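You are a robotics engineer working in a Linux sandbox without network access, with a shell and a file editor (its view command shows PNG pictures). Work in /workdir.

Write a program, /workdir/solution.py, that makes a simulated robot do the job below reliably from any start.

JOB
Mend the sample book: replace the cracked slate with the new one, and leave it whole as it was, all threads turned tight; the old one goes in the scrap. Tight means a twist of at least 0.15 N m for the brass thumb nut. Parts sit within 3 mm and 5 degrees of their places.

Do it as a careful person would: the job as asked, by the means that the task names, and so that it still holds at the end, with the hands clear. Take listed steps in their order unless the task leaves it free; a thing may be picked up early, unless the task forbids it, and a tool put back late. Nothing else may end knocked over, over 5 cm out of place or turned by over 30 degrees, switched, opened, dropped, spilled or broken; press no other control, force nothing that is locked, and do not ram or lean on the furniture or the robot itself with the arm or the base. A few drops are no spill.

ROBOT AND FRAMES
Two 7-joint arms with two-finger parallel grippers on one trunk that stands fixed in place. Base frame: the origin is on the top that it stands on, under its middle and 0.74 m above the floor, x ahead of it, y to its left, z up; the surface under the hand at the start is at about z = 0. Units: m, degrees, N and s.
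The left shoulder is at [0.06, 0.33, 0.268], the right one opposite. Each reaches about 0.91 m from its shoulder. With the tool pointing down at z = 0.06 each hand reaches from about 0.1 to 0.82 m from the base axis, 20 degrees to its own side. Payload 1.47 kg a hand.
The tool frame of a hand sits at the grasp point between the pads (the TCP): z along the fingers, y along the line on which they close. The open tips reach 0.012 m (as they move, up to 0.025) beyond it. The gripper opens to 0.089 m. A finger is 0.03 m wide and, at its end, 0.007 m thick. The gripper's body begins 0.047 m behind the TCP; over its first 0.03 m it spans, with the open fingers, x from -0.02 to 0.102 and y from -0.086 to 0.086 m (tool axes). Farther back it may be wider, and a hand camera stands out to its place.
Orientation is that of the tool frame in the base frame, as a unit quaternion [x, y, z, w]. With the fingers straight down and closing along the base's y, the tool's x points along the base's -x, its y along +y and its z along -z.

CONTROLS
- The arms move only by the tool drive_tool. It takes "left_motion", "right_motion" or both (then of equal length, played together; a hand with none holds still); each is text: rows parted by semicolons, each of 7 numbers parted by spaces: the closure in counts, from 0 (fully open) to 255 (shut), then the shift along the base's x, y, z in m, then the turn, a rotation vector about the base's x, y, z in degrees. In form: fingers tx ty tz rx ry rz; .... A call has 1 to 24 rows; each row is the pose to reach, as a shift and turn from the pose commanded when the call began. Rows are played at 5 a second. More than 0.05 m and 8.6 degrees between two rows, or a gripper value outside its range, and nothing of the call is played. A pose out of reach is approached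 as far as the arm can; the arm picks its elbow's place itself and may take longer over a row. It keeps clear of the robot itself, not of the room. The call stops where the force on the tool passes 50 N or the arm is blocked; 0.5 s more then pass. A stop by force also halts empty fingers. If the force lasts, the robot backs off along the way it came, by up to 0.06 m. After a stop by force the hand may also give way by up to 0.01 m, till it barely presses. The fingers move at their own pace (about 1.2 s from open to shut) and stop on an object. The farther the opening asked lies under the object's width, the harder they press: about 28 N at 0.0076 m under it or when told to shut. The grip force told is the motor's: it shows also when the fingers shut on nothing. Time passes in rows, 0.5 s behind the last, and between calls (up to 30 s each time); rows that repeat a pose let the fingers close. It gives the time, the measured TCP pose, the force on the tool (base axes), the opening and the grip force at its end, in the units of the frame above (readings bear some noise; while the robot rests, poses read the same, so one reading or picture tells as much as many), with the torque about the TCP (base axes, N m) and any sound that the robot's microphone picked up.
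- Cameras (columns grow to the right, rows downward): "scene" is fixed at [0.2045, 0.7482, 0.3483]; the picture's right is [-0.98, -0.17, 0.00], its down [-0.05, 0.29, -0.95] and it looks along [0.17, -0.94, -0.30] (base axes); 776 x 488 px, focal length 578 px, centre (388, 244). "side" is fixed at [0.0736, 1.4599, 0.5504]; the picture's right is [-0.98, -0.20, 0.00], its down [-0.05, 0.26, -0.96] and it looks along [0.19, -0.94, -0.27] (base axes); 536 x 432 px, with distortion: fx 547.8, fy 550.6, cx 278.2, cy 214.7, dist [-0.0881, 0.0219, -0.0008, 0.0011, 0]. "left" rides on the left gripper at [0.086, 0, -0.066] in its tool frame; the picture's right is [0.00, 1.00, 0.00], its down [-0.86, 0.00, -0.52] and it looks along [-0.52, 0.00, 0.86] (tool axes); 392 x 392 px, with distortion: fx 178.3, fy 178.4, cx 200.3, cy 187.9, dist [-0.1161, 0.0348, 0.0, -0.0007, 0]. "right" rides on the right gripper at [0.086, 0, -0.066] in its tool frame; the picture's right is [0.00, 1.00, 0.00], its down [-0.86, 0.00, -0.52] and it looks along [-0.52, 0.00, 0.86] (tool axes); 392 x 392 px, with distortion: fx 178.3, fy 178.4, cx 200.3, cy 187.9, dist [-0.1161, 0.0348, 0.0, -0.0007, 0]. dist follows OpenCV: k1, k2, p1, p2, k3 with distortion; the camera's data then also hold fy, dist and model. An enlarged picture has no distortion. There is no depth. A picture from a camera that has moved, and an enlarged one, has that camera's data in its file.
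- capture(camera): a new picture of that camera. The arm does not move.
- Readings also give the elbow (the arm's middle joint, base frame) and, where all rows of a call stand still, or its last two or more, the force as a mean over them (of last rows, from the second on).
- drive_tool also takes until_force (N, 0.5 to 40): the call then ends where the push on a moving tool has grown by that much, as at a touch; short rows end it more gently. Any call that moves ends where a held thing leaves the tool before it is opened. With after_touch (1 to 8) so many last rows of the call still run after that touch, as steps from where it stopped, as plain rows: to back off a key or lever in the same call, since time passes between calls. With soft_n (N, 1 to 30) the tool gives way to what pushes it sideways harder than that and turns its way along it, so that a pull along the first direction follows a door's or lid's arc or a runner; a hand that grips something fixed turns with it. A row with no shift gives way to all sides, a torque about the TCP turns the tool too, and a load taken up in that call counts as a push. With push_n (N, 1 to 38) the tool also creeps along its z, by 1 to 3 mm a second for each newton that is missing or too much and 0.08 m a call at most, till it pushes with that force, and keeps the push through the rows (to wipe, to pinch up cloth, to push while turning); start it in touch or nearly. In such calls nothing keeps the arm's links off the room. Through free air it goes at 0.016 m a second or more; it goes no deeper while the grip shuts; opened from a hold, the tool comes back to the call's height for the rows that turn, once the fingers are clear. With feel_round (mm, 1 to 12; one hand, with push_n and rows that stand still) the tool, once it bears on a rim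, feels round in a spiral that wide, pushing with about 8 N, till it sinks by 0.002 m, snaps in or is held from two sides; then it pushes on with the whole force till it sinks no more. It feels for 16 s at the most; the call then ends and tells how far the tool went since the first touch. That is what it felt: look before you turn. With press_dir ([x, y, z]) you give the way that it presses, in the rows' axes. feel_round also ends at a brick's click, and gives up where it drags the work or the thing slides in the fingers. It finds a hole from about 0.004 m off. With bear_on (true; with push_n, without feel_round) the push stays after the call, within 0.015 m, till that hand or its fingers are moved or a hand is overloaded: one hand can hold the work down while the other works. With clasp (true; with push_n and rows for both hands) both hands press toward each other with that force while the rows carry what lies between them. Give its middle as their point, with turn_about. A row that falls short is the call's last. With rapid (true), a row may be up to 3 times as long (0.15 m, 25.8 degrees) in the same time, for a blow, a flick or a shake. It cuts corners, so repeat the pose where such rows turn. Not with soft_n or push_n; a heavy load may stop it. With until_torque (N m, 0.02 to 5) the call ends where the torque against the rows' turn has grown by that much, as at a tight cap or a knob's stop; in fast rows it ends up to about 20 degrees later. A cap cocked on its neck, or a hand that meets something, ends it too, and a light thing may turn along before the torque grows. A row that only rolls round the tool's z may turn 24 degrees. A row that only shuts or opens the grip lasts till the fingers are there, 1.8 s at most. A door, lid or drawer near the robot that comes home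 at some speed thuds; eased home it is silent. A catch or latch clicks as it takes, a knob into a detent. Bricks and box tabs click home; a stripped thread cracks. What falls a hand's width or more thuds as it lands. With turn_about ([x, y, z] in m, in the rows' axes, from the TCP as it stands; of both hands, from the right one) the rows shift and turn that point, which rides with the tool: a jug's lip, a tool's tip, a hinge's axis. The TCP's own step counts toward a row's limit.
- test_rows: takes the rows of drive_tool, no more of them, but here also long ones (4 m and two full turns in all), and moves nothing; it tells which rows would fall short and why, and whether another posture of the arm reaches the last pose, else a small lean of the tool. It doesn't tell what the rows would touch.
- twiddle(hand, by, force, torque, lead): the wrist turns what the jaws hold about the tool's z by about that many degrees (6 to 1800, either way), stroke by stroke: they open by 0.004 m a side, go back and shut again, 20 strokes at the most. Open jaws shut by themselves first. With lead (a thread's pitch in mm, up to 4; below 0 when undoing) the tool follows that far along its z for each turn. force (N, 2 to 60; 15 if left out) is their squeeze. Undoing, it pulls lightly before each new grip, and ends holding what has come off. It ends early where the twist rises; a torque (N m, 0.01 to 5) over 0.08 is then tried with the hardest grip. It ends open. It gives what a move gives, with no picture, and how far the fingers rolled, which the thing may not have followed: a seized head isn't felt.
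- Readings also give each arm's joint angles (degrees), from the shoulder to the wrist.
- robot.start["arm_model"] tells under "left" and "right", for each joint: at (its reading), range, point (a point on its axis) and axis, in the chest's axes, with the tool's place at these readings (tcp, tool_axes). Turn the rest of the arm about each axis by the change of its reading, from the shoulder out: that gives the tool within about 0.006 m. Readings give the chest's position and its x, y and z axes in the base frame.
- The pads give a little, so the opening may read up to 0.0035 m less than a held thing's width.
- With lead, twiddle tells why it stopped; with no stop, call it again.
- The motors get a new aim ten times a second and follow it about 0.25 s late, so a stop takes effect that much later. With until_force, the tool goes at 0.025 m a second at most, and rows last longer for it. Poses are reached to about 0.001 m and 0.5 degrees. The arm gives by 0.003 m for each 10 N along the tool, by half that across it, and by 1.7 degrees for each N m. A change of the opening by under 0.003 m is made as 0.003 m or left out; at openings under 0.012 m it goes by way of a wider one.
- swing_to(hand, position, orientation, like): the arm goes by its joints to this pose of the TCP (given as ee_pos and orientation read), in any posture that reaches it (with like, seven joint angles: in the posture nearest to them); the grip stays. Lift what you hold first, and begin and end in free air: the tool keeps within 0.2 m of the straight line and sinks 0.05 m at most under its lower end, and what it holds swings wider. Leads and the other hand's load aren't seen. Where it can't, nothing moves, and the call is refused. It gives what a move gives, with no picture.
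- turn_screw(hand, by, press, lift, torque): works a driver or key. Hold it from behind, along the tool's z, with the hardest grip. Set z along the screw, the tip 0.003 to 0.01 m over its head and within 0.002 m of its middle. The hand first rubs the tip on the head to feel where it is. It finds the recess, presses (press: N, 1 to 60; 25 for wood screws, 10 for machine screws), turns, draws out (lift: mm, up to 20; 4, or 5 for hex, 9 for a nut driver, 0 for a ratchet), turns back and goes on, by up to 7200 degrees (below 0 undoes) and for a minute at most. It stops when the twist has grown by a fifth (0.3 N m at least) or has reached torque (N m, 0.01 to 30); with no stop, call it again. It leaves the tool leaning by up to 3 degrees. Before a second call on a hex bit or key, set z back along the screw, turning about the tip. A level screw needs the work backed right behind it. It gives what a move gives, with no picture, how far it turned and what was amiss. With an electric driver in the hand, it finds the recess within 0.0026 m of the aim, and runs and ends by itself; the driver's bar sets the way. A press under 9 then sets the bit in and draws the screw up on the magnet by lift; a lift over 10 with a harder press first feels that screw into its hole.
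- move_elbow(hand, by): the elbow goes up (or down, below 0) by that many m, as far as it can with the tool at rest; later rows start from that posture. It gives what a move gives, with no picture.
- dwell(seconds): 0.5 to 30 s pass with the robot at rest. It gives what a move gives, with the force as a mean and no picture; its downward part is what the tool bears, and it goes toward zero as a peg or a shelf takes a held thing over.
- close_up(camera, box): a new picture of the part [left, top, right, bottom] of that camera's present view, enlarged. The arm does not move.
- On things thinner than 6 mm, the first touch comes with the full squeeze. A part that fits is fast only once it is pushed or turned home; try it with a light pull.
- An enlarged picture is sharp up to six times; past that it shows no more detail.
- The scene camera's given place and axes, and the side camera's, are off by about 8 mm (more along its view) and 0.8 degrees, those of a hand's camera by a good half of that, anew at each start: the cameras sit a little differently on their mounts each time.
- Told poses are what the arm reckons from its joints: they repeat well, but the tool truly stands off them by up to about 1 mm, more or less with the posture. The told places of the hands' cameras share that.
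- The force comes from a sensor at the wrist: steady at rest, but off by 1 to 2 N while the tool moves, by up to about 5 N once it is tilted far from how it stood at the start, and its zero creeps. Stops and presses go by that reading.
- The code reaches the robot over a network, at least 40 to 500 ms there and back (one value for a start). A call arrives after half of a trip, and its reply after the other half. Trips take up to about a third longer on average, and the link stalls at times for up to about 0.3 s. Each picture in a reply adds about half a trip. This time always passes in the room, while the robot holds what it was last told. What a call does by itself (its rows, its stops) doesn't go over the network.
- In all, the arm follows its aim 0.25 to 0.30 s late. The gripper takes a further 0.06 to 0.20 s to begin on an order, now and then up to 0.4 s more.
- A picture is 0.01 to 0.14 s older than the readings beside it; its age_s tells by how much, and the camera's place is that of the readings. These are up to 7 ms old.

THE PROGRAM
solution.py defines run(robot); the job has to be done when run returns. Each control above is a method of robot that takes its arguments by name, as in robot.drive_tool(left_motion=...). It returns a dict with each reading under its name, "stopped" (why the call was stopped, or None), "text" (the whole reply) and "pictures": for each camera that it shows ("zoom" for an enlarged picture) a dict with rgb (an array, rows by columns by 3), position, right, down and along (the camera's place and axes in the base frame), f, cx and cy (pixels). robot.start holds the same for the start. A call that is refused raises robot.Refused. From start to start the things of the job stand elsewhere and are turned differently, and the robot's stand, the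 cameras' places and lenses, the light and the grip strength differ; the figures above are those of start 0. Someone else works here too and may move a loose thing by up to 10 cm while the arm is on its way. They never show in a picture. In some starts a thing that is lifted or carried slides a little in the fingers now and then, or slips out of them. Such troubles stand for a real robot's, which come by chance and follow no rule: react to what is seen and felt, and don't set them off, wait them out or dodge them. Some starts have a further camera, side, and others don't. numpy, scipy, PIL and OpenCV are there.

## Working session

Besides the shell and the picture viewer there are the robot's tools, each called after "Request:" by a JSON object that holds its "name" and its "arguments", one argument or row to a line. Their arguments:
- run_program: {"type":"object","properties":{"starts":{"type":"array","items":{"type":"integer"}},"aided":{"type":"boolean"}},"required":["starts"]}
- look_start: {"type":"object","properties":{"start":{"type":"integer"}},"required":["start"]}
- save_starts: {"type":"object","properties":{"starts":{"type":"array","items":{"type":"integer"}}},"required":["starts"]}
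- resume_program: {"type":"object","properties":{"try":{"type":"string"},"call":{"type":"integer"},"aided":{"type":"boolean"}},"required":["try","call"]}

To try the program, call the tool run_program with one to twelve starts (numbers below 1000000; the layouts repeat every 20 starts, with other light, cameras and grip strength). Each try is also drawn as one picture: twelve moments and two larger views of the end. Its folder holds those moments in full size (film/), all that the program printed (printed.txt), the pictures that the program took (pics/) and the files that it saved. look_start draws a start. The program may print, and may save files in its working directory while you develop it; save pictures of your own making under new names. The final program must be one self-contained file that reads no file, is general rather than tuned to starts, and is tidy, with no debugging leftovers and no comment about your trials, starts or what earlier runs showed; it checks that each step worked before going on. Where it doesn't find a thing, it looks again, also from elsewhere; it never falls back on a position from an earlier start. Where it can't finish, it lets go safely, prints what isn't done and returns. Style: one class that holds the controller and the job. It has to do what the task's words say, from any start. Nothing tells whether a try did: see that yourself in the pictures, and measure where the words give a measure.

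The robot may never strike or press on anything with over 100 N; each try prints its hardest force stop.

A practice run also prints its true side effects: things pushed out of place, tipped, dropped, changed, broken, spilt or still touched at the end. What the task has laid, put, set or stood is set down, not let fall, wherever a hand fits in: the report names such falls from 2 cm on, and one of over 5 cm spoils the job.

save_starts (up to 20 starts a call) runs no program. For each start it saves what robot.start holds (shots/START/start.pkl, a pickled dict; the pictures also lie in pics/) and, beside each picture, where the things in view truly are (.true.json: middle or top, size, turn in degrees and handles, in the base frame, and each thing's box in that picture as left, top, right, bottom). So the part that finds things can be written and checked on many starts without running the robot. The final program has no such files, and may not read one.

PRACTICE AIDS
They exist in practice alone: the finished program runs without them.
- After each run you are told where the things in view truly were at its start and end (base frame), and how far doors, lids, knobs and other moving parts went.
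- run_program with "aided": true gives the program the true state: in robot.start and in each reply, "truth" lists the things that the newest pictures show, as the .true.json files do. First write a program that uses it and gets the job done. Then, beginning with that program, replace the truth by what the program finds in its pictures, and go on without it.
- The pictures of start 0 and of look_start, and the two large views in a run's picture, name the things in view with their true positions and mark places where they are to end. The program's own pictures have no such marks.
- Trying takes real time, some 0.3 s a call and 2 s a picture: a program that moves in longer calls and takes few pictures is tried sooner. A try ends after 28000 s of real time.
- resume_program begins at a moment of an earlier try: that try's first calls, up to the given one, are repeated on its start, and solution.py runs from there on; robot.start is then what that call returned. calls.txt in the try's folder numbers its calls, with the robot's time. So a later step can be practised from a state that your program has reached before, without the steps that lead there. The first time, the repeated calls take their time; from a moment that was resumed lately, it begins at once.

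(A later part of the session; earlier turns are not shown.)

```bash
cd /workdir && sed -n 480,940p main.py
```

```text
            mask = np.uint8(self.paper(view, darkest) * view.clear > 0.5)
            for contour in cv2.findContours(mask, cv2.RETR_EXTERNAL, cv2.CHAIN_APPROX_NONE)[0]:
                hull = cv2.convexHull(contour, clockwise=True)
                quad = cv2.approxPolyDP(hull, 0.025 * cv2.arcLength(hull, True), True)[:, 0].astype(float)
                if len(quad) != 4 or cv2.contourArea(hull) < 250:
                    continue
                for first in range(4):
                    _, turns, shifts, errors = cv2.solvePnPGeneric(
                        self.corners(*LABEL_SIZE), np.roll(quad, first, axis=0), matrix, None, flags=cv2.SOLVEPNP_IPPE)
                    for turn, shift, error in zip(turns, shifts, errors):
                        pose = self.camera(view) @ self.nudge(np.r_[shift[:, 0], turn[:, 0]])
                        pose = pose @ self.frame(np.negative(LABEL_CENTRE))
                        known = any(self.gap(pose, other) < 0.004 and abs(self.turn(pose, other)).max() < 4
                                    for other in poses)
                        if error < 2.5 and pose[2, 2] > -0.2 and -0.02 < pose[2, 3] < 0.12 and not known:
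                            poses.append(pose)
        return poses

    @staticmethod
    def rectangle(length, width, spacing, spare):
        """Points along a rectangle's sides, but for its corners; their outward normals; their sides' numbers."""
        points, normals, sides = [], [], []
        for side, (x, y) in enumerate(((1, 0), (-1, 0), (0, 1), (0, -1))):
            run = width if x else length
            for along in np.linspace(spare - run / 2, run / 2 - spare, round(run / spacing)):
                points.append((x * length / 2 + along * y, y * width / 2 + along * x, 0.0))
                normals.append((x, y, 0.0))
                sides.append(side)
        return np.array(points), np.array(normals), np.array(sides)

    def edges(self, view, shape, pose):
        """A shape's edges in this view: points, the ways from their plain side across them, and their numbers.

        A plate and the nut are traced from the top face out to the outline (edges 0 to 3), a plate also
        in to its label (4 to 7). The tray is traced from the table in to its silhouette.
        """
        length, width, depth = SIZE[shape]
        if shape == 'nut':
            angles = np.radians(np.arange(-45, 315, 5))
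            outward = np.column_stack([np.cos(angles), np.sin(angles), np.zeros(len(angles))])
            return outward * length / 2, outward, np.arange(len(angles)) * 4 // len(angles)
        rim, outward, sides = self.rectangle(length, width, 0.003, 0.004 if shape == 'plate' else 0.014)
        sight = (np.linalg.inv(pose) @ self.camera(view))[:3, 3] - rim
        wall_shows = np.sum(sight * outward, axis=1) > 0.02 * sight[:, 2]
        if shape == 'tray':
            rim[wall_shows, 2] = -depth
            return rim, -outward, sides
        label, from_label, label_sides = self.rectangle(*LABEL_SIZE, 0.002, 0.003)
        return (np.vstack([rim[~wall_shows], label + LABEL_CENTRE]), np.vstack([outward[~wall_shows], -from_label]),
                np.r_[sides[~wall_shows], label_sides + 4])

    def trace(self, view, thing, pose, reach):
        """Where each edge of the thing truly lies in the view, sought within reach of where the pose puts it."""
        points, ways, edges = self.edges(view, thing.shape, pose)
        tangents, steps = np.cross(ways, (0, 0, 1.0)), np.linspace(-reach, reach, 41)
        lines = points[:, None] + steps[:, None] * ways[:, None]
        strands = [self.project(view, self.carry(pose, lines + side * tangents[:, None]))
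                   for side in (0.0, -0.0007, 0.0007)]
        visible = self.sample(self.clear_for(view, thing), strands[0])[:, 4:21].min(1) > 0.99
        colours, rgb = (sum(self.sample(image, strand) for strand in strands) / 3 for image in (view.colours, view.rgb))
        weights = (1, 1, {'plate': 1.0, 'nut': 0.6, 'tray': 0.25}[thing.shape])
        departed = np.linalg.norm((colours - colours[:, :4].mean(1, keepdims=True)) * weights, axis=2) > 0.18
        first = np.argmax(departed, axis=1)[:, None]
        slope = np.linalg.norm(np.gradient(cv2.GaussianBlur(rgb, (7, 1), 1.5), axis=1), axis=2)
        per_step = np.linalg.norm(strands[0][:, 21] - strands[0][:, 20], axis=1)[:, None]
        index = np.arange(len(steps))
        slope *= abs(index - first) <= 2 + 2.5 / per_step
        slope = np.maximum(slope - 0.5 * slope.max(1, keepdims=True), 0) + 1e-9
        offsets = (slope * steps).sum(1) / slope.sum(1)
        seen = self.project(view, self.carry(pose, points + offsets[:, None] * ways))
        along = strands[2][:, 20] - strands[1][:, 20]
        across = np.column_stack([-along[:, 1], along[:, 0]]) / (np.linalg.norm(along, axis=1)[:, None] + 1e-9)
        across *= np.sign(np.sum(across * (strands[0][:, 21] - strands[0][:, 20]), axis=1))[:, None]
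        found = visible & departed.any(1)
        return SimpleNamespace(points=points[found], edges=edges[found], seen=seen[found], across=across[found],
                               visible=np.bincount(edges[visible], minlength=8))

    def misfit(self, view, marks, pose, bleed, camera=None):
        """Pixels from the traced edges to the pose's, where outline and label may each bleed a little."""
        pixels = self.project(view, self.carry(pose, marks.points), camera)
        return np.sum((pixels - marks.seen) * marks.across, axis=1) + bleed[marks.edges // 4]

    @staticmethod
    def solve(misfits, start, slack, scale):
        """The values, each within about its slack of zero, that make most misfits small against scale."""
        def residuals(values):
            return np.r_[scale * np.arcsinh(misfits(values) / scale), values / slack]

        return least_squares(residuals, start, x_scale='jac', max_nfev=30).x

    def fit(self, view, thing, guess, height_slack=0.004, tilt_slack=1.5):
        """The pose near guess that lays the thing's edges on the view's; None if they do not match."""
        plate = thing.shape == 'plate'
        tilt_slack = math.radians(tilt_slack if plate else 0.01)
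        slack = np.array([1, 1, height_slack, tilt_slack, tilt_slack, 1e-4 if thing.shape == 'nut' else 1, 0.3, 0.3])
        change = np.zeros(8)
        for reach in (0.005 if thing.shape == 'nut' else 0.008, 0.005, 0.003, 0.002):
            marks = self.trace(view, thing, guess @ self.nudge(change), reach)
            if len(marks.points) < 16:
                return None
            change = self.solve(lambda trial: self.misfit(view, marks, guess @ self.nudge(trial), trial[6:]),
                                change, slack, 100 * reach)
        pose = guess @ self.nudge(change)
        good = abs(self.misfit(view, marks, pose, change[6:])) < (1.3 if plate else 2.0)
        matched = np.bincount(marks.edges[good], minlength=8)
        confirmed = (matched >= 4) & (matched >= 0.4 * marks.visible)
        if matched.sum() < 0.6 * marks.visible.sum() or np.sum(~confirmed & (marks.visible >= 8)) > 1:
            return None
        if plate:
            ends, sides = confirmed[[0, 1, 4, 5]], confirmed[[2, 3, 6, 7]]
            return pose if ends[:2].any() and ends[2:].any() and sides.sum() >= 2 and confirmed.sum() >= 5 else None
        return pose if confirmed.sum() >= 3 or (thing is self.held and confirmed.sum() >= 2) else None

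    def colour_of(self, view, thing, pose):
        """A plate's colour, taken beside its label."""
        points = [[(x, y, 0) for x in np.linspace(-0.075, 0.045, 25)] for y in (-0.018, 0.018)]
        pixels = self.project(view, self.carry(pose, points))
        clear = self.sample(self.clear_for(view, thing), pixels) > 0.99
        return np.median(self.sample(view.colours, pixels)[clear], axis=0) if clear.any() else np.zeros(3)

    def claimed(self, pose, thing):
        """Whether another thing that could be mistaken for this one is known to lie there."""
        return any(other is not self.held and (thing.colour is None or other.colour is thing.colour)
                   and self.gap(pose, other.pose, axes=2) < 0.02 for other in self.others(thing))

    def measure(self, view, thing, guess, span=0.04):
        """The thing's pose in an enlarged view, at or near guess; None if it is not there."""
        def starts():
            yield guess, {}
            if thing.shape == 'plate':
                for pose in sorted(self.label_poses(view), key=lambda pose: self.gap(pose, guess))[:10]:
                    yield pose, {'height_slack': 0.01, 'tilt_slack': 10.0}
            for height in (guess[2, 3], *((0.03, 0.055, NUT_TOP) if thing is self.nut else ())):
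                for pose in self.candidates(view, thing, guess[:2, 3], span, height):
                    yield pose, {}

        for start, slack in starts():
            pose = self.fit(view, thing, start, **slack)
            if pose is None or self.claimed(pose, thing):
                continue
            if thing.shape != 'plate':
                return pose
            colour = self.colour_of(view, thing, pose)
            if thing.colour is None and abs(pose[2, 3] - guess[2, 3]) < 0.007:
                thing.colour = colour
            if thing.colour is not None and np.linalg.norm((colour - thing.colour)[:2]) < 0.16:
                return pose
        return None

    def silhouette_pose(self, views, thing, place):
        """The pose, however tilted, in which a thing near place best covers its colour in several views; or None."""
        body, layers = self.vertices(thing.shape) + (0, 0, SIZE[thing.shape][2] / 2), []
        pegs = [self.carry(pose, np.vstack([self.corners(length, width, z) for z in (0, self.top.pose[2, 3] - top)]))
                for pose, (length, width, top) in self.pegs() if top > self.top.pose[2, 3]]
        for view in views:
            layers.append((2 * self.coloured_like(view, thing) - 1) * view.clear * self.uncovered(view, pegs))
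        grid = np.moveaxis(np.mgrid[-0.12:0.12:0.003, -0.12:0.12:0.003, 0.003:0.1:0.003], 0, -1) + (*place[:2, 3], 0)
        votes = sum(self.sample(cv2.blur(layer, (15, 15)), self.project(view, grid.reshape(len(grid), -1, 3)))
                    for view, layer in zip(views, layers))
        start = self.frame(grid.reshape(-1, 3)[np.argmax(votes)])
        sums = [np.cumsum(layer, axis=1) for layer in layers]

        def cover(change):
            points = self.carry(start @ self.nudge(change), body)
            return [self.enclosed(total, self.project(view, points)) for view, total in zip(views, sums)]

        simplex = np.vstack([np.zeros(6), np.diag([0.004] * 3 + [0.3] * 3)])
        turns = [(0, 0, 0)] + [lean * np.array([math.cos(way), math.sin(way), 0]) for lean in (0.6, 1.3)
                               for way in np.radians(range(0, 360, 60))]
        best = min((minimize(lambda change: -sum(inside for inside, _ in cover(change)), np.zeros(6), method='Nelder-Mead',
                             options={'initial_simplex': simplex + np.r_[0, 0, 0, turn], 'maxfev': 250})
                    for turn in turns), key=lambda result: result.fun)
        if -best.fun < 0.5 * sum(area for _, area in cover(best.x)):
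            return None
        pose = start @ self.nudge(best.x)
        return (pose if pose[2, 2] > 0 else pose @ FINGERS_DOWN) @ self.frame((0, 0, SIZE[thing.shape][2] / 2))

    @staticmethod
    def enclosed(row_sums, pixels):
        """The sum of an image, given summed along its rows, over the convex hull of pixels; and that hull's area."""
        hull = cv2.convexHull(np.float32(pixels))[:, 0]
        hull = np.roll(hull, -np.argmin(hull[:, 1]), axis=0)
        bottom, (height, width) = np.argmax(hull[:, 1]), row_sums.shape
        rows = np.arange(max(0, math.ceil(hull[0, 1])), min(height, math.ceil(hull[bottom, 1])))
        sides = [np.interp(rows, side[:, 1], side[:, 0]) for side in (hull[:bottom + 1], np.vstack([hull[bottom:], hull[:1]])[::-1])]
        left, right = (row_sums[rows, np.clip(np.rint(edge).astype(int), 0, width - 1)]
                       for edge in (np.minimum(*sides), np.maximum(*sides)))
        return float(np.sum(right - left)), cv2.contourArea(hull)

    # ------------------------------------------------------------------ the map of the table

    @staticmethod
    def map_points():
        return np.stack(np.meshgrid(MAP_X, MAP_Y, [0.0], indexing='ij'), -1)[:, :, 0]

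    @staticmethod
    def on_map(layer, xy):
        index = np.rint((xy - (MAP_X[0], MAP_Y[0])) / CELL).astype(int)
        return layer[np.clip(index[..., 0], 0, len(MAP_X) - 1), np.clip(index[..., 1], 0, len(MAP_Y) - 1)]

    @staticmethod
    def clearance(blocked):
        return cv2.distanceTransform(np.uint8(~blocked), cv2.DIST_L2, 5) * CELL

    def others(self, thing):
        return [other for other in self.things if other is not thing and other.pose is not None]

    def footprint(self, thing, margin=0.0):
        length, width, _ = BACK_SIZE if thing is self.top else SIZE[thing.shape]
        local = self.carry(np.linalg.inv(self.level(thing.pose)), self.map_points())
        return (abs(local[..., 0]) < length / 2 + margin) & (abs(local[..., 1]) < width / 2 + margin)

    def taken(self, but, margin=0.0):
        """The cells under the things of the job, other than one."""
        return np.any([self.footprint(thing, margin) for thing in self.others(but)], axis=0)

    def pegs(self):
        """The post and the pin as boxes: the pose of the top face and the size of each."""
        book = self.level(self.top.pose, 0.0)
        return [(book @ self.frame((x, 0, top)), (width, width, top))
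                for x, width, top in ((POST_X, POST_WIDTH, POST_TOP), (PIN_X, PIN_WIDTH, PIN_TOP))]

    def room(self, points, but):
        """The distance from each point to the things of the job, other than one; below 0 inside them."""
        length, width, depth = SIZE['tray']
        under_top = self.top.pose[2, 3] - SIZE['plate'][2]
        boxes = self.pegs() + [(self.level(self.top.pose, BACK_SIZE[2]), BACK_SIZE),
                               (self.level(self.top.pose, under_top), (*SIZE['plate'][:2], under_top))]
        for side in (-0.5, 0.5):
            boxes += [(self.tray.pose @ self.frame((side * (length - TRAY_WALL), 0, 0)), (TRAY_WALL, width, depth)),
                      (self.tray.pose @ self.frame((0, side * (width - TRAY_WALL), 0)), (length, TRAY_WALL, depth))]
        boxes += [(thing.pose, SIZE[thing.shape]) for thing in self.others(but) if thing is not self.tray]
        nearest = np.inf
        for pose, size in boxes:
            excess = abs(self.carry(np.linalg.inv(pose), points) + (0, 0, size[2] / 2)) - np.array(size) / 2
            distance = np.linalg.norm(np.maximum(excess, 0), axis=-1) + np.minimum(excess.max(-1), 0)
            nearest = np.minimum(nearest, distance)
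        return nearest

    def hand_room(self, tool, opening, but):
        """The least distance from the hand to the things, other than one; 0 where it would touch the table."""
        tip = self.finger_reach(opening)
        points = [(x, y, -0.047) for x in np.linspace(-0.02, 0.102, 16) for y in np.linspace(-0.06, 0.06, 16)]
        for back in np.linspace(0, tip + 0.047, 18):
            thickness = np.interp(back, (0, 0.04, 0.05), (0.007, 0.015, 0.022))
            points += [(x, side * (opening / 2 + y), tip - back)
                       for x in np.linspace(-0.015, 0.015, 7) for y in (0.001, thickness) for side in (-1, 1)]
        points = self.carry(tool, points)
        return self.room(points, but).min() if points[:, 2].min() > 0 else 0.0

    def goals(self, thing):
        """The poses, all as good, in which a thing is to end."""
        if thing is self.nut:
            post = self.level(self.top.pose, NUT_TOP) @ self.frame((POST_X, 0, 0))
            return [post @ self.frame((0, 0, 0), yaw) for yaw in range(0, 360, 30)]
        if thing is self.cracked_slate:
            floor = self.level(self.tray.pose, TRAY_FLOOR + SIZE['plate'][2])
            return [floor @ self.frame((0, 0, 0), yaw) for yaw in (0, 180)]
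        return [self.shifted(self.top.pose, z=SIZE['plate'][2])]

    def delivers(self, thing, hold, stance, spare=0.0):
        """The goals of a thing that the arm reaches in a stance, if hold is the tool's pose in the thing's frame."""
        return [goal for goal in self.goals(thing) if self.reaches(goal @ hold, stance, spare)]

    def free_spot(self, thing):
        """A pose in which to lay the held thing down: roomy, near, and handy for taking it on to its goal."""
        room = self.clearance(~self.free | self.taken(thing) | self.footprint(self.top, 0.03))
        headroom = self.clearance(self.tall | self.footprint(self.top))
        length, width, depth = SIZE[thing.shape]
        needs = [(x, y) for x in np.linspace(-length / 2, length / 2, 5) for y in (-width / 2, width / 2)]
        needs += [(x, side * (width / 2 + 0.018)) for x in (-0.015, 0.015) for side in (-1, 1)]
        body = [(x, y) for x in (-0.035, 0.035, 0.105) for y in (-0.08, 0.0, 0.08)]
        spots = self.map_points()[::2, ::2, :2].reshape(-1, 2)
        spots = spots[self.on_map(room, spots) > width / 2]
        lying = self.level(FINGERS_DOWN @ self.in_hand)
        onward = [(way, stance) for way in (0, 180) for stance in REACH
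                  if self.delivers(thing, self.frame((0, 0, 0), way), stance)]
        best_cost, best = np.inf, None
        for yaw in range(0, 360, 10):
            offset = self.frame((0, 0, 0), yaw) @ lying
            tools = spots - offset[:2, 3]
            space = np.minimum(
                self.on_map(room, spots[:, None] + np.array(needs) @ offset[:2, :2].T).min(1),
                self.on_map(headroom, tools[:, None] + np.array(body) @ self.frame((0, 0, 0), yaw)[:2, :2].T).min(1) + 0.015)
            handy = np.any([self.leeway(spots, self.yaw(offset) + way, stance) > 0.02 for way, stance in onward], axis=0)
            usable = (space > 0.012) & (self.leeway(tools, yaw, self.stance) > 0.02)
            cost = (np.linalg.norm(tools - self.aim[:2, 3], axis=1) - 8 * np.minimum(space, 0.04) + 1.0 * ~handy
                    + 0.0005 * abs(self.wrap(yaw - self.yaw(self.aim))) + np.where(usable, 0, np.inf))
            if cost.min() < best_cost:
                best_cost, best = cost.min(), self.frame((*spots[np.argmin(cost)], depth), self.yaw(offset))
        if best is None:
            raise RuntimeError('there is no room to lay the %s down' % thing.name)
        return best

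    # ------------------------------------------------------------------ looking for things

    def lookouts(self):
        """High tool poses from which the camera sees the whole of the table's front."""
        lean = self.nudge(np.radians([0, 0, 0, 0, 10, 0]))
        ahead = [self.upright((0.36, y), 0.44, 0.0) @ lean for y in (-0.17, 0.1, -0.45)]
        return ahead + [pose @ self.frame((-0.04, 0, 0.06), turn) for pose, turn in zip(ahead, (40, -40, 40))]

    def sightings(self, view, thing, height):
        """Where a wide view seems to show a thing that lies at this height."""
        return [pose for pose in self.candidates(view, thing, np.array([0.33, -0.17]), 0.52, height, count=3)
                if not self.claimed(pose, thing)]

    def survey(self):
        """Find the book, the new slate and the tray, and map the bare table."""
        wanted = [(self.top, COVER_TOP), (self.new_slate, SIZE['plate'][2]), (self.tray, SIZE['tray'][2])]
        for number, lookout in enumerate(self.lookouts()):
            self.travel(lookout)
            view = self.look()
            self.free |= self.sample(self.bare_table(view) * view.clear, self.project(view, self.map_points())) > 0.5
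            for thing, height in wanted:
                for guess in self.sightings(view, thing, height) if thing.pose is None else []:
                    pose = self.measure(self.look(guess, thing.shape, 0.03), thing, guess)
                    if pose is not None and abs(pose[2, 3] - height) < 0.025:
                        thing.pose = self.level(pose, height)
                        break
            if number >= 2 and all(thing.pose is not None for thing, _ in wanted):
                break
        for thing, _ in wanted:
            if thing.pose is None:
                raise RuntimeError('the %s is nowhere to be seen' % thing.name)
        self.free = cv2.morphologyEx(np.uint8(self.free), cv2.MORPH_CLOSE, np.ones((3, 3), np.uint8)) > 0
        self.free |= self.taken(None, 0.025)
        self.tall = ~self.free & ~self.footprint(self.top, 0.07)

    def note(self, thing, pose):
        """Remember a thing's measured pose; gives how far that is from the one before."""
        moved = self.gap(pose, thing.pose, axes=2)
        if thing is self.top or thing is self.tray:
            thing.pose = self.level(pose, thing.pose[2, 3])
        elif self.tilt(pose) < 2.5 and pose[2, 2] > 0:
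            resting = SIZE[thing.shape][2]
            thing.pose = self.level(pose, resting if pose[2, 3] < resting + 0.0025 else None)
        else:
            thing.pose = pose
        return moved

    def examine(self, thing, place):
        """Look at a place from three sides in turn, to make a thing out near it. False if it is not there."""
        distance, azimuth = self.polar(place[:2, 3])
        views = []
        for wrist in (0.0, -75.0, 75.0):
            self.travel(self.from_polar(np.clip(distance, 0.24, 0.6), azimuth, 0.22, wrist))
            views.append(self.look(place, thing.shape, 0.1))
            pose = self.measure(views[-1], thing, place, span=0.12)
            if pose is not None:
                pose = self.measure(self.look(pose, thing.shape), thing, pose)
            if pose is not None:
                break
        else:
            pose = self.silhouette_pose(views, thing, place) if thing is self.nut else None
        if pose is not None:
            self.note(thing, pose)
        return pose is not None

    def search(self, thing):
        """Find a thing that is not as it was: first near its last place, then from high up."""
        self.take_stance(0)
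        self.set_opening(FULL_OPENING)
        if self.examine(thing, thing.pose):
            return
        for lookout in self.lookouts():
            self.travel(lookout)
            places = self.sightings(self.look(), thing, thing.pose[2, 3])
            for place in sorted(places, key=lambda pose: self.gap(pose, thing.pose)):
                if self.examine(thing, place):
                    return
        raise RuntimeError('the %s is nowhere to be seen' % thing.name)

    def calibrate(self):
        """Work out how the hand's camera truly sits, from pictures of the cover taken all round."""
        cover, sightings = self.top, []
        distance, azimuth = self.polar(cover.pose[:2, 3])
        distance = np.clip(distance, REACH[0][0] + 0.01, REACH[0][1] - 0.04)
        for wrist, aside in ((-75, 0.04), (-25, -0.05), (25, 0.05), (75, -0.04)):
            self.travel(self.from_polar(distance, azimuth + math.degrees(aside / distance), 0.18, wrist))
            view = self.look(cover.pose, 'plate', 0.03)
            pose = self.measure(view, cover, cover.pose)
            if pose is not None and self.gap(pose, cover.pose) < 0.025:
                sightings.append((view, self.trace(view, cover, pose, 0.002)))
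        if len(sightings) < 3:
            self.search(cover)
            return False

        def unpack(values):
            return self.nudge(values[:6]), cover.pose @ self.nudge([*values[6:8], 0, 0, 0, values[8]])

        def misfits(values):
            error, pose = unpack(values)
            return [self.misfit(view, marks, pose, values[9:], view.told @ error) for view, marks in sightings]

        values, slack = np.zeros(11), np.repeat([0.02, 1.0, 0.3], [6, 3, 2])
        for scale in (5.0, 0.3):
            values = self.solve(lambda trial: np.concatenate(misfits(trial)), values, slack, scale)
        if max(np.median(abs(misfit)) for misfit in misfits(values)) > 0.7:
            self.search(cover)
            return False
        self.mount_error, cover.pose = unpack(values)
        return True

    def locate(self, thing):
        """Hover over a thing and measure its pose; look round for it if it is not as it was."""
        for _ in range(3):
            grips = self.grips(thing)
            if not grips:
                break
            stance, grip = grips[0]
            self.take_stance(stance)
            self.travel(self.upright(grip[:2, 3], HOVER_HEIGHT, self.yaw(grip)))
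            pose = self.measure(self.look(thing.pose, thing.shape), thing, thing.pose)
            if pose is None:
                break
            if self.note(thing, pose) < 0.02:
                return
        self.search(thing)

    def locate_past_load(self, thing, yaw, aside):
        """Measure the book's or the tray's pose from beside it, past the load, with the tool at about this yaw."""
        room, headroom = self.clearance(self.taken(self.held)), self.clearance(self.tall)

        def cost(tool):
            xy = tool[:2, 3]
            return (self.gap(tool, self.aim) - 10 * min(self.on_map(room, xy), 0.045)
                    - 10 * min(self.on_map(headroom, xy), 0.12) + 10 * (not self.reaches(tool, self.stance, 0.003)))

        for _ in range(3):
            way = 180 * (abs(self.wrap(yaw - self.yaw(thing.pose))) > 90)
            over = self.upright(thing.pose[:2, 3], CARRY_HEIGHT, self.yaw(thing.pose) + way)
            beside = [over @ self.frame((back, side * aside, 0)) for back in (-0.025, 0.01) for side in (-1, 1)]
            self.travel(min(beside[:2] if any(self.reaches(tool, self.stance, 0.003) for tool in beside[:2])
                            else beside, key=cost))
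            view = self.look(thing.pose, thing.shape)
            pose = self.measure(view, thing, thing.pose)
            if pose is not None:
                pose = self.fit(view, thing, self.level(pose, thing.pose[2, 3]), height_slack=0.0005, tilt_slack=0.2)
            if pose is None:
                break
            if self.note(thing, pose) < 0.02:
                return
        self.lay_aside()
        self.search(thing)
        raise RuntimeError('the %s was not where it had been' % thing.name)

    def inspect_load(self):
        """Measure how the held thing sits in the fingers. False if it cannot be made out."""
        guess = self.tool() @ self.in_hand
        view = self.look(guess, self.held.shape, 0.012)
        pose = self.fit(view, self.held, guess, height_slack=0.003 if self.held.shape == 'plate' else 0.001)
        if pose is None and self.held.shape == 'plate':
            pose = self.measure(view, self.held, guess)
        if pose is None or self.gap(pose, guess) > 0.04:
            return False
        self.in_hand = np.linalg.inv(self.tool()) @ pose
        if self.tilt(self.in_hand) < 1.5:
            self.in_hand = FINGERS_DOWN @ self.level(FINGERS_DOWN @ self.in_hand)
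        return True
```

```bash
cd /workdir && sed -n 940,1400p main.py
```

```text
    # ------------------------------------------------------------------ taking things up

    def grips(self, thing):
        """The stances and tool poses in which the arm could hold a thing, the handiest first."""
        pose, height = thing.pose, GRIP_HEIGHT[thing.shape]
        if thing.shape == 'plate':
            options = [(abs(x) + 10 * shy, pose @ self.frame((x, 0, height + shy), way) @ FINGERS_DOWN)
                       for x in np.arange(-4, 5) * 0.017 for shy in (0.0, 0.003) for way in (0, 180)]
        else:
            *xy, z = self.carry(pose, (0, 0, -SIZE['nut'][2] / 2))
            lean = math.degrees(math.atan2(pose[1, 2], pose[0, 2]))
            options = [(0.0, self.upright(xy, z + SIZE['nut'][2] / 2 + height, lean + turn))
                       for turn in range(0, 360, 180 if self.tilt(pose) > 10 else 15)]
        ranked = []
        for (cost, grip), stance in itertools.product(options, REACH):
            leeway = self.leeway(grip[:2, 3], self.yaw(grip), stance)
            if leeway >= 0:
                relayed = not self.delivers(thing, np.linalg.inv(self.level(pose)) @ self.level(grip), stance)
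                cost += 0.008 * relayed + 0.002 * (stance != self.stance) + 0.003 * abs(stance) - 0.01 * leeway
                ranked.append((cost + 0.002 * (1 - math.cos(math.radians(self.yaw(grip) - self.polar(grip[:2, 3])[1]))),
                               stance, grip))
        return [(stance, grip) for _, stance, grip in sorted(ranked, key=lambda option: option[0])]

    def clear_grip(self, thing):
        """The handiest stance, tool pose and opening at which the fingers have room; None if they have none."""
        width = SIZE[thing.shape][1]
        if self.tilt(thing.pose) < 35 or thing is self.nut:
            for (stance, grip), opening in itertools.product(self.grips(thing), (OPENING[thing.shape], width + 0.007)):
                if (self.hand_room(grip, opening, thing) > 0.0015 * (1 + self.misses)
                        and self.hand_room(grip, width, thing) > 0):
                    return stance, grip, opening
        return None

    def drag_free(self, thing):
        """Slide a thing that leaves the fingers no room away from its neighbours, by pressing on its top."""
        length, width, depth = SIZE[thing.shape]
        outline = self.carry(thing.pose, self.rectangle(length, width, 0.01, 0.0)[0]) * (1, 1, 0) + (0, 0, depth / 2)
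        unknown = self.clearance(~self.free)

        def freedom(shift):
            paths = outline + np.linspace(0.25, 1, 4)[:, None, None] * shift
            return np.minimum(self.room(paths, thing), self.on_map(unknown, paths[..., :2])).min(1).sum()

        shifts = [0.03 * np.array([math.cos(angle), math.sin(angle), 0]) for angle in np.radians(range(0, 360, 15))]
        *xy, top = thing.pose[:3, 3]
        touches = [self.upright(xy, top + self.finger_reach(0.0), self.yaw(thing.pose) + turn) for turn in range(0, 360, 30)]
        options = [(freedom(shift) + min(self.hand_room(touch, 0.0, thing), 0.01) - 0.002 * abs(stance), stance, touch, shift)
                   for shift in sorted(shifts, key=freedom)[-6:] for touch in touches for stance in REACH
                   if self.reaches(touch, stance) and self.reaches(self.shifted(touch, *shift), stance)]
        if not options:
            raise RuntimeError('the %s is out of reach' % thing.name)
        _, stance, touch, shift = max(options, key=lambda option: option[0])
        self.take_stance(stance)
        self.travel(self.at_height(touch, HOVER_HEIGHT))
        self.set_opening(0.0)
        self.move(self.shifted(touch, z=0.025))
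        if self.move(self.shifted(touch, z=-0.008), step=0.002, until_force=3.0):
            self.play([self.aim] * 4 + self.line(self.shifted(self.aim, *shift), 0.002, 6.0), push_n=7.0)
            thing.pose = self.shifted(thing.pose, *shift)
        self.rise()
        self.set_opening(OPENING[thing.shape])
        self.misses = 0

    def lower_open_hand(self, stance, grip, opening, thing):
        """Bring the open fingers down either side of a thing."""
        self.take_stance(stance)
        self.travel(self.at_height(grip, max(HOVER_HEIGHT, grip[2, 3] + 0.03)))
        self.set_opening(opening)
        self.move(grip @ self.frame((0, 0, -0.025)))
        if self.move(grip, step=0.005, until_force=5.0) and self.gap(self.tool(), grip) > 0.003:
            raise RuntimeError('the fingers met something on the way to the %s' % thing.name)

    def close_on(self, thing):
        self.set_opening(0.0)
        if not self.holds(thing):
            raise RuntimeError('the fingers missed the %s' % thing.name)

    def take_up(self, thing):
        """Count a thing as held, and no longer as part of the book."""
        self.held, self.in_hand = thing, np.linalg.inv(self.tool()) @ thing.pose
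        if thing is self.top:
            self.top = self.thing('sample', 'plate', None, self.shifted(thing.pose, z=-SIZE['plate'][2]))
            self.things.append(self.top)

    def lift(self):
        """Raise the load just clear of the post, gently while anything may catch it; let go if it is caught."""
        thing, start = self.held, self.aim
        body = self.carry(start @ self.in_hand, self.vertices(thing.shape))
        needed = POST_TOP + 0.012 - body[:, 2].min()
        gently = needed if self.room(body, thing).min() < 0.015 else min(needed, 0.01)
        if gently > 0.003 and self.move(self.shifted(start, z=gently), step=0.005, until_force=7.0):
            self.let_go()
            raise RuntimeError('the %s is caught' % thing.name)
        self.rise(start[2, 3] + needed)

    def pick(self, thing):
        """Take a thing that has just been located and lift it, or else make room to take it."""
        if thing is self.nut and self.on_post():
            return self.unscrew()
        choice = self.clear_grip(thing)
        if choice is None and thing is self.top:
            raise RuntimeError('the fingers have no room at the book')
        if choice is None:
            return self.drag_free(thing)
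        self.misses += thing is not self.top
        self.lower_open_hand(*choice, thing)
        unloaded = self.force()
        self.close_on(thing)
        self.misses = 0
        x, y, _ = (self.force() - unloaded) / SIDE_STIFFNESS
        self.take_up(thing)
        self.move(self.shifted(self.aim, x, y, 0.002))
        self.lift()

    # ------------------------------------------------------------------ putting things down

    def let_go(self):
        thing, self.held = self.held, None
        thing.pose = self.level(self.tool() @ self.in_hand)
        self.set_opening(OPENING[thing.shape])
        self.move(self.aim @ self.frame((0, 0, -0.025)), step=0.008)
        self.rise()

    def carry_over(self, pose):
        """Bring the load level over a pose, no lower than it is carried now."""
        tool = pose @ np.linalg.inv(self.in_hand)
        self.travel(self.at_height(tool, max(CARRY_HEIGHT, self.aim[2, 3])))

    def lay_down(self, lying):
        """Lay the held thing down in a level pose. False if something is in the way."""
        self.carry_over(lying)
        clear = 0.012 if self.inspect_load() else 0.04
        goal = self.level(self.tool() @ self.in_hand, lying[2, 3]) @ np.linalg.inv(self.in_hand)
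        self.move(self.shifted(goal, z=0.045))
        if not self.move(self.shifted(goal, z=clear), step=0.005, until_force=3.0):
            if not self.move(self.shifted(goal, z=-0.007), step=0.0015, until_force=3.0):
                raise RuntimeError('the %s found nothing to rest on' % self.held.name)
        if self.tool()[2, 3] > goal[2, 3] + clear / 2:
            self.lift()
            return False
        self.let_go()
        return True

    def tip_down(self, lying):
        """Set down a thing that is held askew, leaning it so that it settles on a face."""
        thing = self.held
        over = self.upright(lying[:2, 3], CARRY_HEIGHT, self.yaw(lying) - self.yaw(FINGERS_DOWN @ self.in_hand))
        self.travel(over)
        if self.tilt(self.in_hand) > 50:
            self.move(over @ self.nudge(np.radians([0, 0, 0, 0, 45, 0])))
        lowest = self.carry(self.aim @ self.in_hand, self.vertices(thing.shape))[:, 2].min()
        ground = self.shifted(self.aim, z=-lowest)
        self.move(self.shifted(ground, z=0.025))
        self.move(self.shifted(ground, z=-0.008), step=0.002, until_force=3.0)
        self.let_go()
        thing.pose = self.level(thing.pose, lying[2, 3])
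        return True

    def lay_aside(self):
        """Lay the held thing on a free part of the table."""
        thing = self.held
        for _ in range(3):
            spot = self.free_spot(thing)
            if self.lay_down(spot) if self.tilt(self.in_hand) < 20 else self.tip_down(spot):
                return
            thing.pose = spot
            self.free &= ~self.footprint(thing)
        raise RuntimeError('no free place was found for the %s' % thing.name)

    def reachable_goal(self):
        """The goal nearest in turn that the load can be brought to as it is held; None if there is none."""
        hold, now = np.linalg.inv(self.in_hand), self.aim @ self.in_hand
        goals = self.delivers(self.held, hold, self.stance, spare=-0.003) if self.tilt(self.in_hand) < 8 else []
        return min(goals, key=lambda goal: abs(self.wrap(self.yaw(goal) - self.yaw(now))), default=None)

    def scrap_plate(self):
        """Lay the held plate in the middle of the tray."""
        if self.reachable_goal() is not None:
            self.locate_past_load(self.tray, self.yaw(self.reachable_goal() @ np.linalg.inv(self.in_hand)), 0.125)
        if self.reachable_goal() is None:
            return self.lay_aside()
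        if not self.lay_down(self.reachable_goal()):
            raise RuntimeError('something is in the way in the tray')

    def line_up(self, seat):
        """Hold the load just over the post; gives the tool pose that would put it at seat."""
        for _ in range(3):
            self.travel(self.at_height(seat @ np.linalg.inv(self.in_hand), CARRY_HEIGHT))
            before = self.in_hand
            if not self.inspect_load() or self.tilt(self.in_hand) > 8 or abs(self.in_hand[0, 3]) > 0.015:
                break
            if self.gap(before, self.in_hand) < 0.003:
                return seat @ np.linalg.inv(self.in_hand)
        name = self.held.name
        self.lay_aside()
        raise RuntimeError('the %s has shifted in the fingers' % name)

    def grope(self, goal, count, torque):
        """The goal after one more step of a spiral; given the torque of what bears, only that hole takes the step."""
        angles = np.sqrt(11.0 * np.array([count, count + 1]))
        step = np.diff(0.00014 * angles * np.exp(1j * angles))[0]
        if torque is None:
            return self.shifted(goal, step.real, step.imag)
        plate = goal @ self.in_hand
        span = math.copysign(PIN_X - POST_X, -torque @ plate[:3, 1])
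        swing = self.frame((0.6 * step.real, step.imag / 2, 0), math.degrees(step.imag / span))
        return plate @ swing @ np.linalg.inv(self.in_hand)

    def feed(self, goal, start, end, both_holes=False):
        """Work the load's underside down from one height to another: yield to side forces, feel round where it bears.

        Gives the goal as corrected, and whether the load got there.
        """
        seated = (goal @ self.in_hand)[2, 3] - SIZE[self.held.shape][2]
        height, lag, ledge, count = start, np.zeros(2), np.inf, 0
        self.move(self.shifted(goal, z=height - seated), step=0.004, rest=3)
        force, moment = self.force(), self.moment()
        while count < 45:
            push, tool = self.force() - force, self.tool()
            sideways = np.linalg.norm(push[:2])
            if push[2] < 1.5:
                if height <= end:
                    return self.shifted(goal, *lag), True
                height = max(end, height - 0.0012)
                if sideways > 1.0:
                    goal = self.shifted(goal, *push[:2] / SIDE_STIFFNESS)
                else:
                    lag = np.clip(lag + 0.7 * (goal - tool)[:2, 3], -0.0012, 0.0012)
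            elif sideways > 6.0:
                break
            else:
                if tool[2, 3] < ledge - 0.0015:
                    ledge, count = tool[2, 3], 0
                goal = self.grope(goal, count, self.moment() - moment if both_holes else None)
                height += 0.0005 * (push[2] > 4.0)
                count += 1
            self.move(self.shifted(goal, *lag, height - seated), rest=3)
        return self.shifted(goal, *(lag + push[:2] / SIDE_STIFFNESS)), False

    def thread_plate(self):
        """Put the held plate on the book's post and pin, and let go once it lies on the stack."""
        plate = self.held
        if self.reachable_goal() is not None and abs(self.in_hand[0, 3]) < 0.012:
            self.locate_past_load(self.top, self.yaw(self.top.pose @ np.linalg.inv(self.in_hand)), 0.09)
        if self.reachable_goal() is None or abs(self.in_hand[0, 3]) >= 0.012:
            return self.lay_aside()
        goal, on = self.feed(self.line_up(self.reachable_goal()), POST_TOP + 0.003, POST_TOP - 0.0035)
        if on:
            goal, on = self.feed(goal, PIN_TOP + 0.0025, POST_SHOULDER - 0.003, both_holes=True)
        if on and not self.move(self.shifted(goal, z=0.003), step=0.003, until_force=4.0):
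            self.move(self.shifted(goal, z=-0.005), step=0.001, until_force=3.0)
        if not on or abs(self.tool()[2, 3] - goal[2, 3]) > 0.003:
            raise RuntimeError('the %s does not go home' % plate.name)
        self.let_go()

    # ------------------------------------------------------------------ the nut

    def rolled(self, tool, angle):
        """A tool pose turned anticlockwise, as seen from above, and risen as the thread does."""
        return self.shifted(tool @ self.frame((0, 0, 0), -angle), z=THREAD_PITCH * angle / 360)

    def grasp_nut(self, tightening):
        """Bring the open fingers round the nut on its post; gives that pose and the turn of one stroke."""
        stance = self.grips(self.nut)[0][0]
        first, last = STROKE[stance][::-1] if tightening else STROKE[stance]
        height = np.clip(self.nut.pose[2, 3], NUT_TOP, NUT_TOP + THREAD_LENGTH) + GRIP_HEIGHT['nut']
        grip = self.from_polar(*self.polar(self.nut.pose[:2, 3]), height, first)
        self.lower_open_hand(stance, grip, OPENING['nut'], self.nut)
        return grip, last - first

    def unscrew(self):
        """Turn the nut off its post, stroke by stroke, under a light pull that tells when it is free."""
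        nut, pull = self.nut, 0.0012
        grip, stroke = self.grasp_nut(tightening=False)
        for _ in range(math.ceil(9 * 360 / stroke)):
            self.move(grip, turn_step=22.0, rest=3)
            unloaded = self.force()
            self.close_on(nut)
            self.move(self.shifted(self.rolled(grip, 10.0), z=pull), turn_step=10.0)
            self.move(self.shifted(self.rolled(grip, stroke), z=pull), turn_step=22.0, rest=3)
            if (self.force() - unloaded)[2] > -1.8:
                if not self.move(self.shifted(self.aim, z=0.008), step=0.001, until_force=3.0):
                    nut.pose = self.level(self.shifted(self.tool(), z=-GRIP_HEIGHT['nut']))
                    self.take_up(nut)
                    return self.lift()
            self.set_opening(OPENING['nut'])
            grip = self.at_height(grip, self.rolled(grip, stroke)[2, 3])
        raise RuntimeError('the nut does not come off')

    def start_nut(self):
        """Put the held nut on the post and give it its first turn."""
        if self.reachable_goal() is not None:
            yaws = [self.yaw(self.top.pose) + way for way in (0, 180)]
            self.locate_past_load(self.top, max(yaws, key=lambda yaw: self.leeway(self.top.pose[:2, 3], yaw, self.stance)), 0.06)
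        if self.reachable_goal() is None:
            return self.lay_aside()
        last, first = STROKE[self.stance]
        *post, height = self.reachable_goal()[:3, 3]
        yaw = self.polar(post)[1] + first + self.yaw(FINGERS_DOWN @ self.in_hand)
        goal = self.line_up(self.frame((*post, height + THREAD_LENGTH), yaw))
        goal, _ = self.feed(goal, POST_TOP + 0.003, POST_TOP - 0.003)
        pressed = self.at_height(goal, min(self.aim[2, 3], self.tool()[2, 3]) - 0.002)
        self.move(pressed, step=0.001)
        self.move(self.rolled(pressed, last - first), turn_step=12.0, until_torque=SNUG_TORQUE)
        self.let_go()

    def tighten(self):
        """Turn the nut down, stroke by stroke, till it twice withstands the tightening torque."""
        grip, stroke = self.grasp_nut(tightening=True)
        for _ in range(math.ceil(9 * 360 / -stroke)):
            self.move(grip, turn_step=22.0)
            self.close_on(self.nut)
            end = self.shifted(self.rolled(grip, stroke), z=-0.0002)
            tight = (self.move(end, turn_step=12.0, until_torque=SNUG_TORQUE)
                     and all(self.move(end, turn_step=2.0, until_torque=TIGHT_TORQUE) for _ in range(2)))
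            self.set_opening(OPENING['nut'])
            if tight:
                self.nut.pose = self.at_height(self.nut.pose, NUT_TOP)
                return self.rise()
            grip = self.at_height(grip, max(self.rolled(grip, stroke)[2, 3], NUT_TOP + GRIP_HEIGHT['nut']))
        self.rise()
        raise RuntimeError('the nut does not come tight')

    # ------------------------------------------------------------------ the job

    def on_post(self):
        seat = self.goals(self.nut)[0]
        return self.gap(self.nut.pose, seat, axes=2) < 0.005 and self.tilt(self.nut.pose) < 15

    def within_tray(self, thing):
        corners = self.carry(np.linalg.inv(self.tray.pose) @ thing.pose, self.vertices(thing.shape))
        return bool(np.all(abs(corners[:, :2]) < np.array(SIZE['tray'][:2]) / 2) and np.all(corners[:, 2] < 0))

    def is_aside(self, thing):
        """Whether a thing lies flat on the table, with room round it."""
        body = self.carry(thing.pose, self.vertices(thing.shape))
        return (body[:, 2].max() < SIZE[thing.shape][2] + 0.006 and self.room(body, thing).min() > 0.02
                and not self.within_tray(thing))

    def is_scrapped(self, plate):
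        if self.within_tray(plate):
            self.search(self.tray)
        return self.within_tray(plate)

    def is_in_book(self, plate):
        """Whether a plate lies in its place on the stack; if so, it counts as the book's top from now on."""
        seat = self.goals(plate)[0]
        if self.gap(plate.pose, seat) > 0.004 or np.linalg.norm(self.turn(plate.pose, seat)) > 3:
            return False
        self.things = self.others(self.top)
        plate.pose, self.top = self.level(plate.pose, seat[2, 3]), plate
        return True

    def recover(self):
        """After a mishap, get the hand clear, with its load if it still has one."""
        if self.held is not None:
            return self.lift()
        if self.closure == 255:
            self.set_opening(min(max(self.width() + 0.014, OPENING['nut']), FULL_OPENING))
        self.rise()

    def attempt(self, step, tries=4):
        """Repeat a step until it reports success."""
        troubled = False
        for _ in range(tries):
            try:
                if troubled:
                    self.recover()
                troubled = False
                if step() is not False:
                    return
            except (RuntimeError, self.robot.Refused) as trouble:
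                print('Trying again:', trouble)
                troubled = True
        raise RuntimeError('a step failed %d times' % tries)

    def bring(self, thing, arrived, put):
        """Move a thing with put until a picture shows that it has arrived."""
        def step():
            if self.held is None:
                self.locate(thing)
                if arrived(thing):
                    return True
                self.pick(thing)
            if self.held is not None:
                put()
            return False

        self.attempt(step, tries=20)

    def open_book(self):
        """Take off the nut and the plates down to the cracked slate; gives the plates laid aside."""
        def nut_is_off(nut):
            if self.on_post() or nut.pose[2, 3] < NUT_TOP - 0.01:
                return self.is_aside(nut)
            self.search(self.top)
            return False

        self.nut.pose = self.goals(self.nut)[0]
        self.bring(self.nut, nut_is_off, self.lay_aside)
        lifted = []
        while self.top.pose[2, 3] > BACK_SIZE[2] + SIZE['plate'][2] / 2:
            plate = self.top
            self.attempt(lambda: self.locate(plate))
            if np.linalg.norm((plate.colour - SLATE)[:2]) < 0.15:
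                plate.name, plate.colour, self.cracked_slate = 'cracked slate', self.new_slate.colour, plate
                return lifted
            self.bring(plate, self.is_aside, self.lay_aside)
            lifted.append(plate)
        raise RuntimeError('there is no slate in the book')

    def fasten(self):
        """Screw the nut on. False if it came tight before it was down on the cover."""
        self.bring(self.nut, lambda nut: self.on_post(), self.start_nut)
        self.tighten()
        self.locate(self.nut)
        if self.on_post() and self.nut.pose[2, 3] < NUT_TOP + THREAD_LENGTH / 2:
            return True
        self.bring(self.nut, self.is_aside, self.lay_aside)
        return False

    def mend(self):
        self.attempt(self.make_ready)
        self.attempt(self.survey, tries=2)
        self.attempt(self.calibrate)
        lifted = self.open_book()
        self.to_do.pop(0)
        self.bring(self.cracked_slate, self.is_scrapped, self.scrap_plate)
        self.to_do.pop(0)
        self.bring(self.new_slate, self.is_in_book, self.thread_plate)
        self.to_do.pop(0)
        for plate in reversed(lifted):
            self.bring(plate, self.is_in_book, self.thread_plate)
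        self.to_do.pop(0)
        self.attempt(self.fasten)
        self.to_do.pop(0)

    def withdraw(self):
        """Lay down what the hand holds, and lift it clear."""
        self.recover()
        if self.held is not None:
            self.lay_aside()
        self.rise(HOVER_HEIGHT + 0.06)

    def run(self):
        for stage in (self.mend, lambda: self.attempt(self.withdraw)):
            try:
                stage()
            except RuntimeError as trouble:
                print('Stopped:', trouble)
        print('Not done: ' + '; '.join(self.to_do) if self.to_do else 'The book is mended.')


def run(robot):
    BookMender(robot).run()
```

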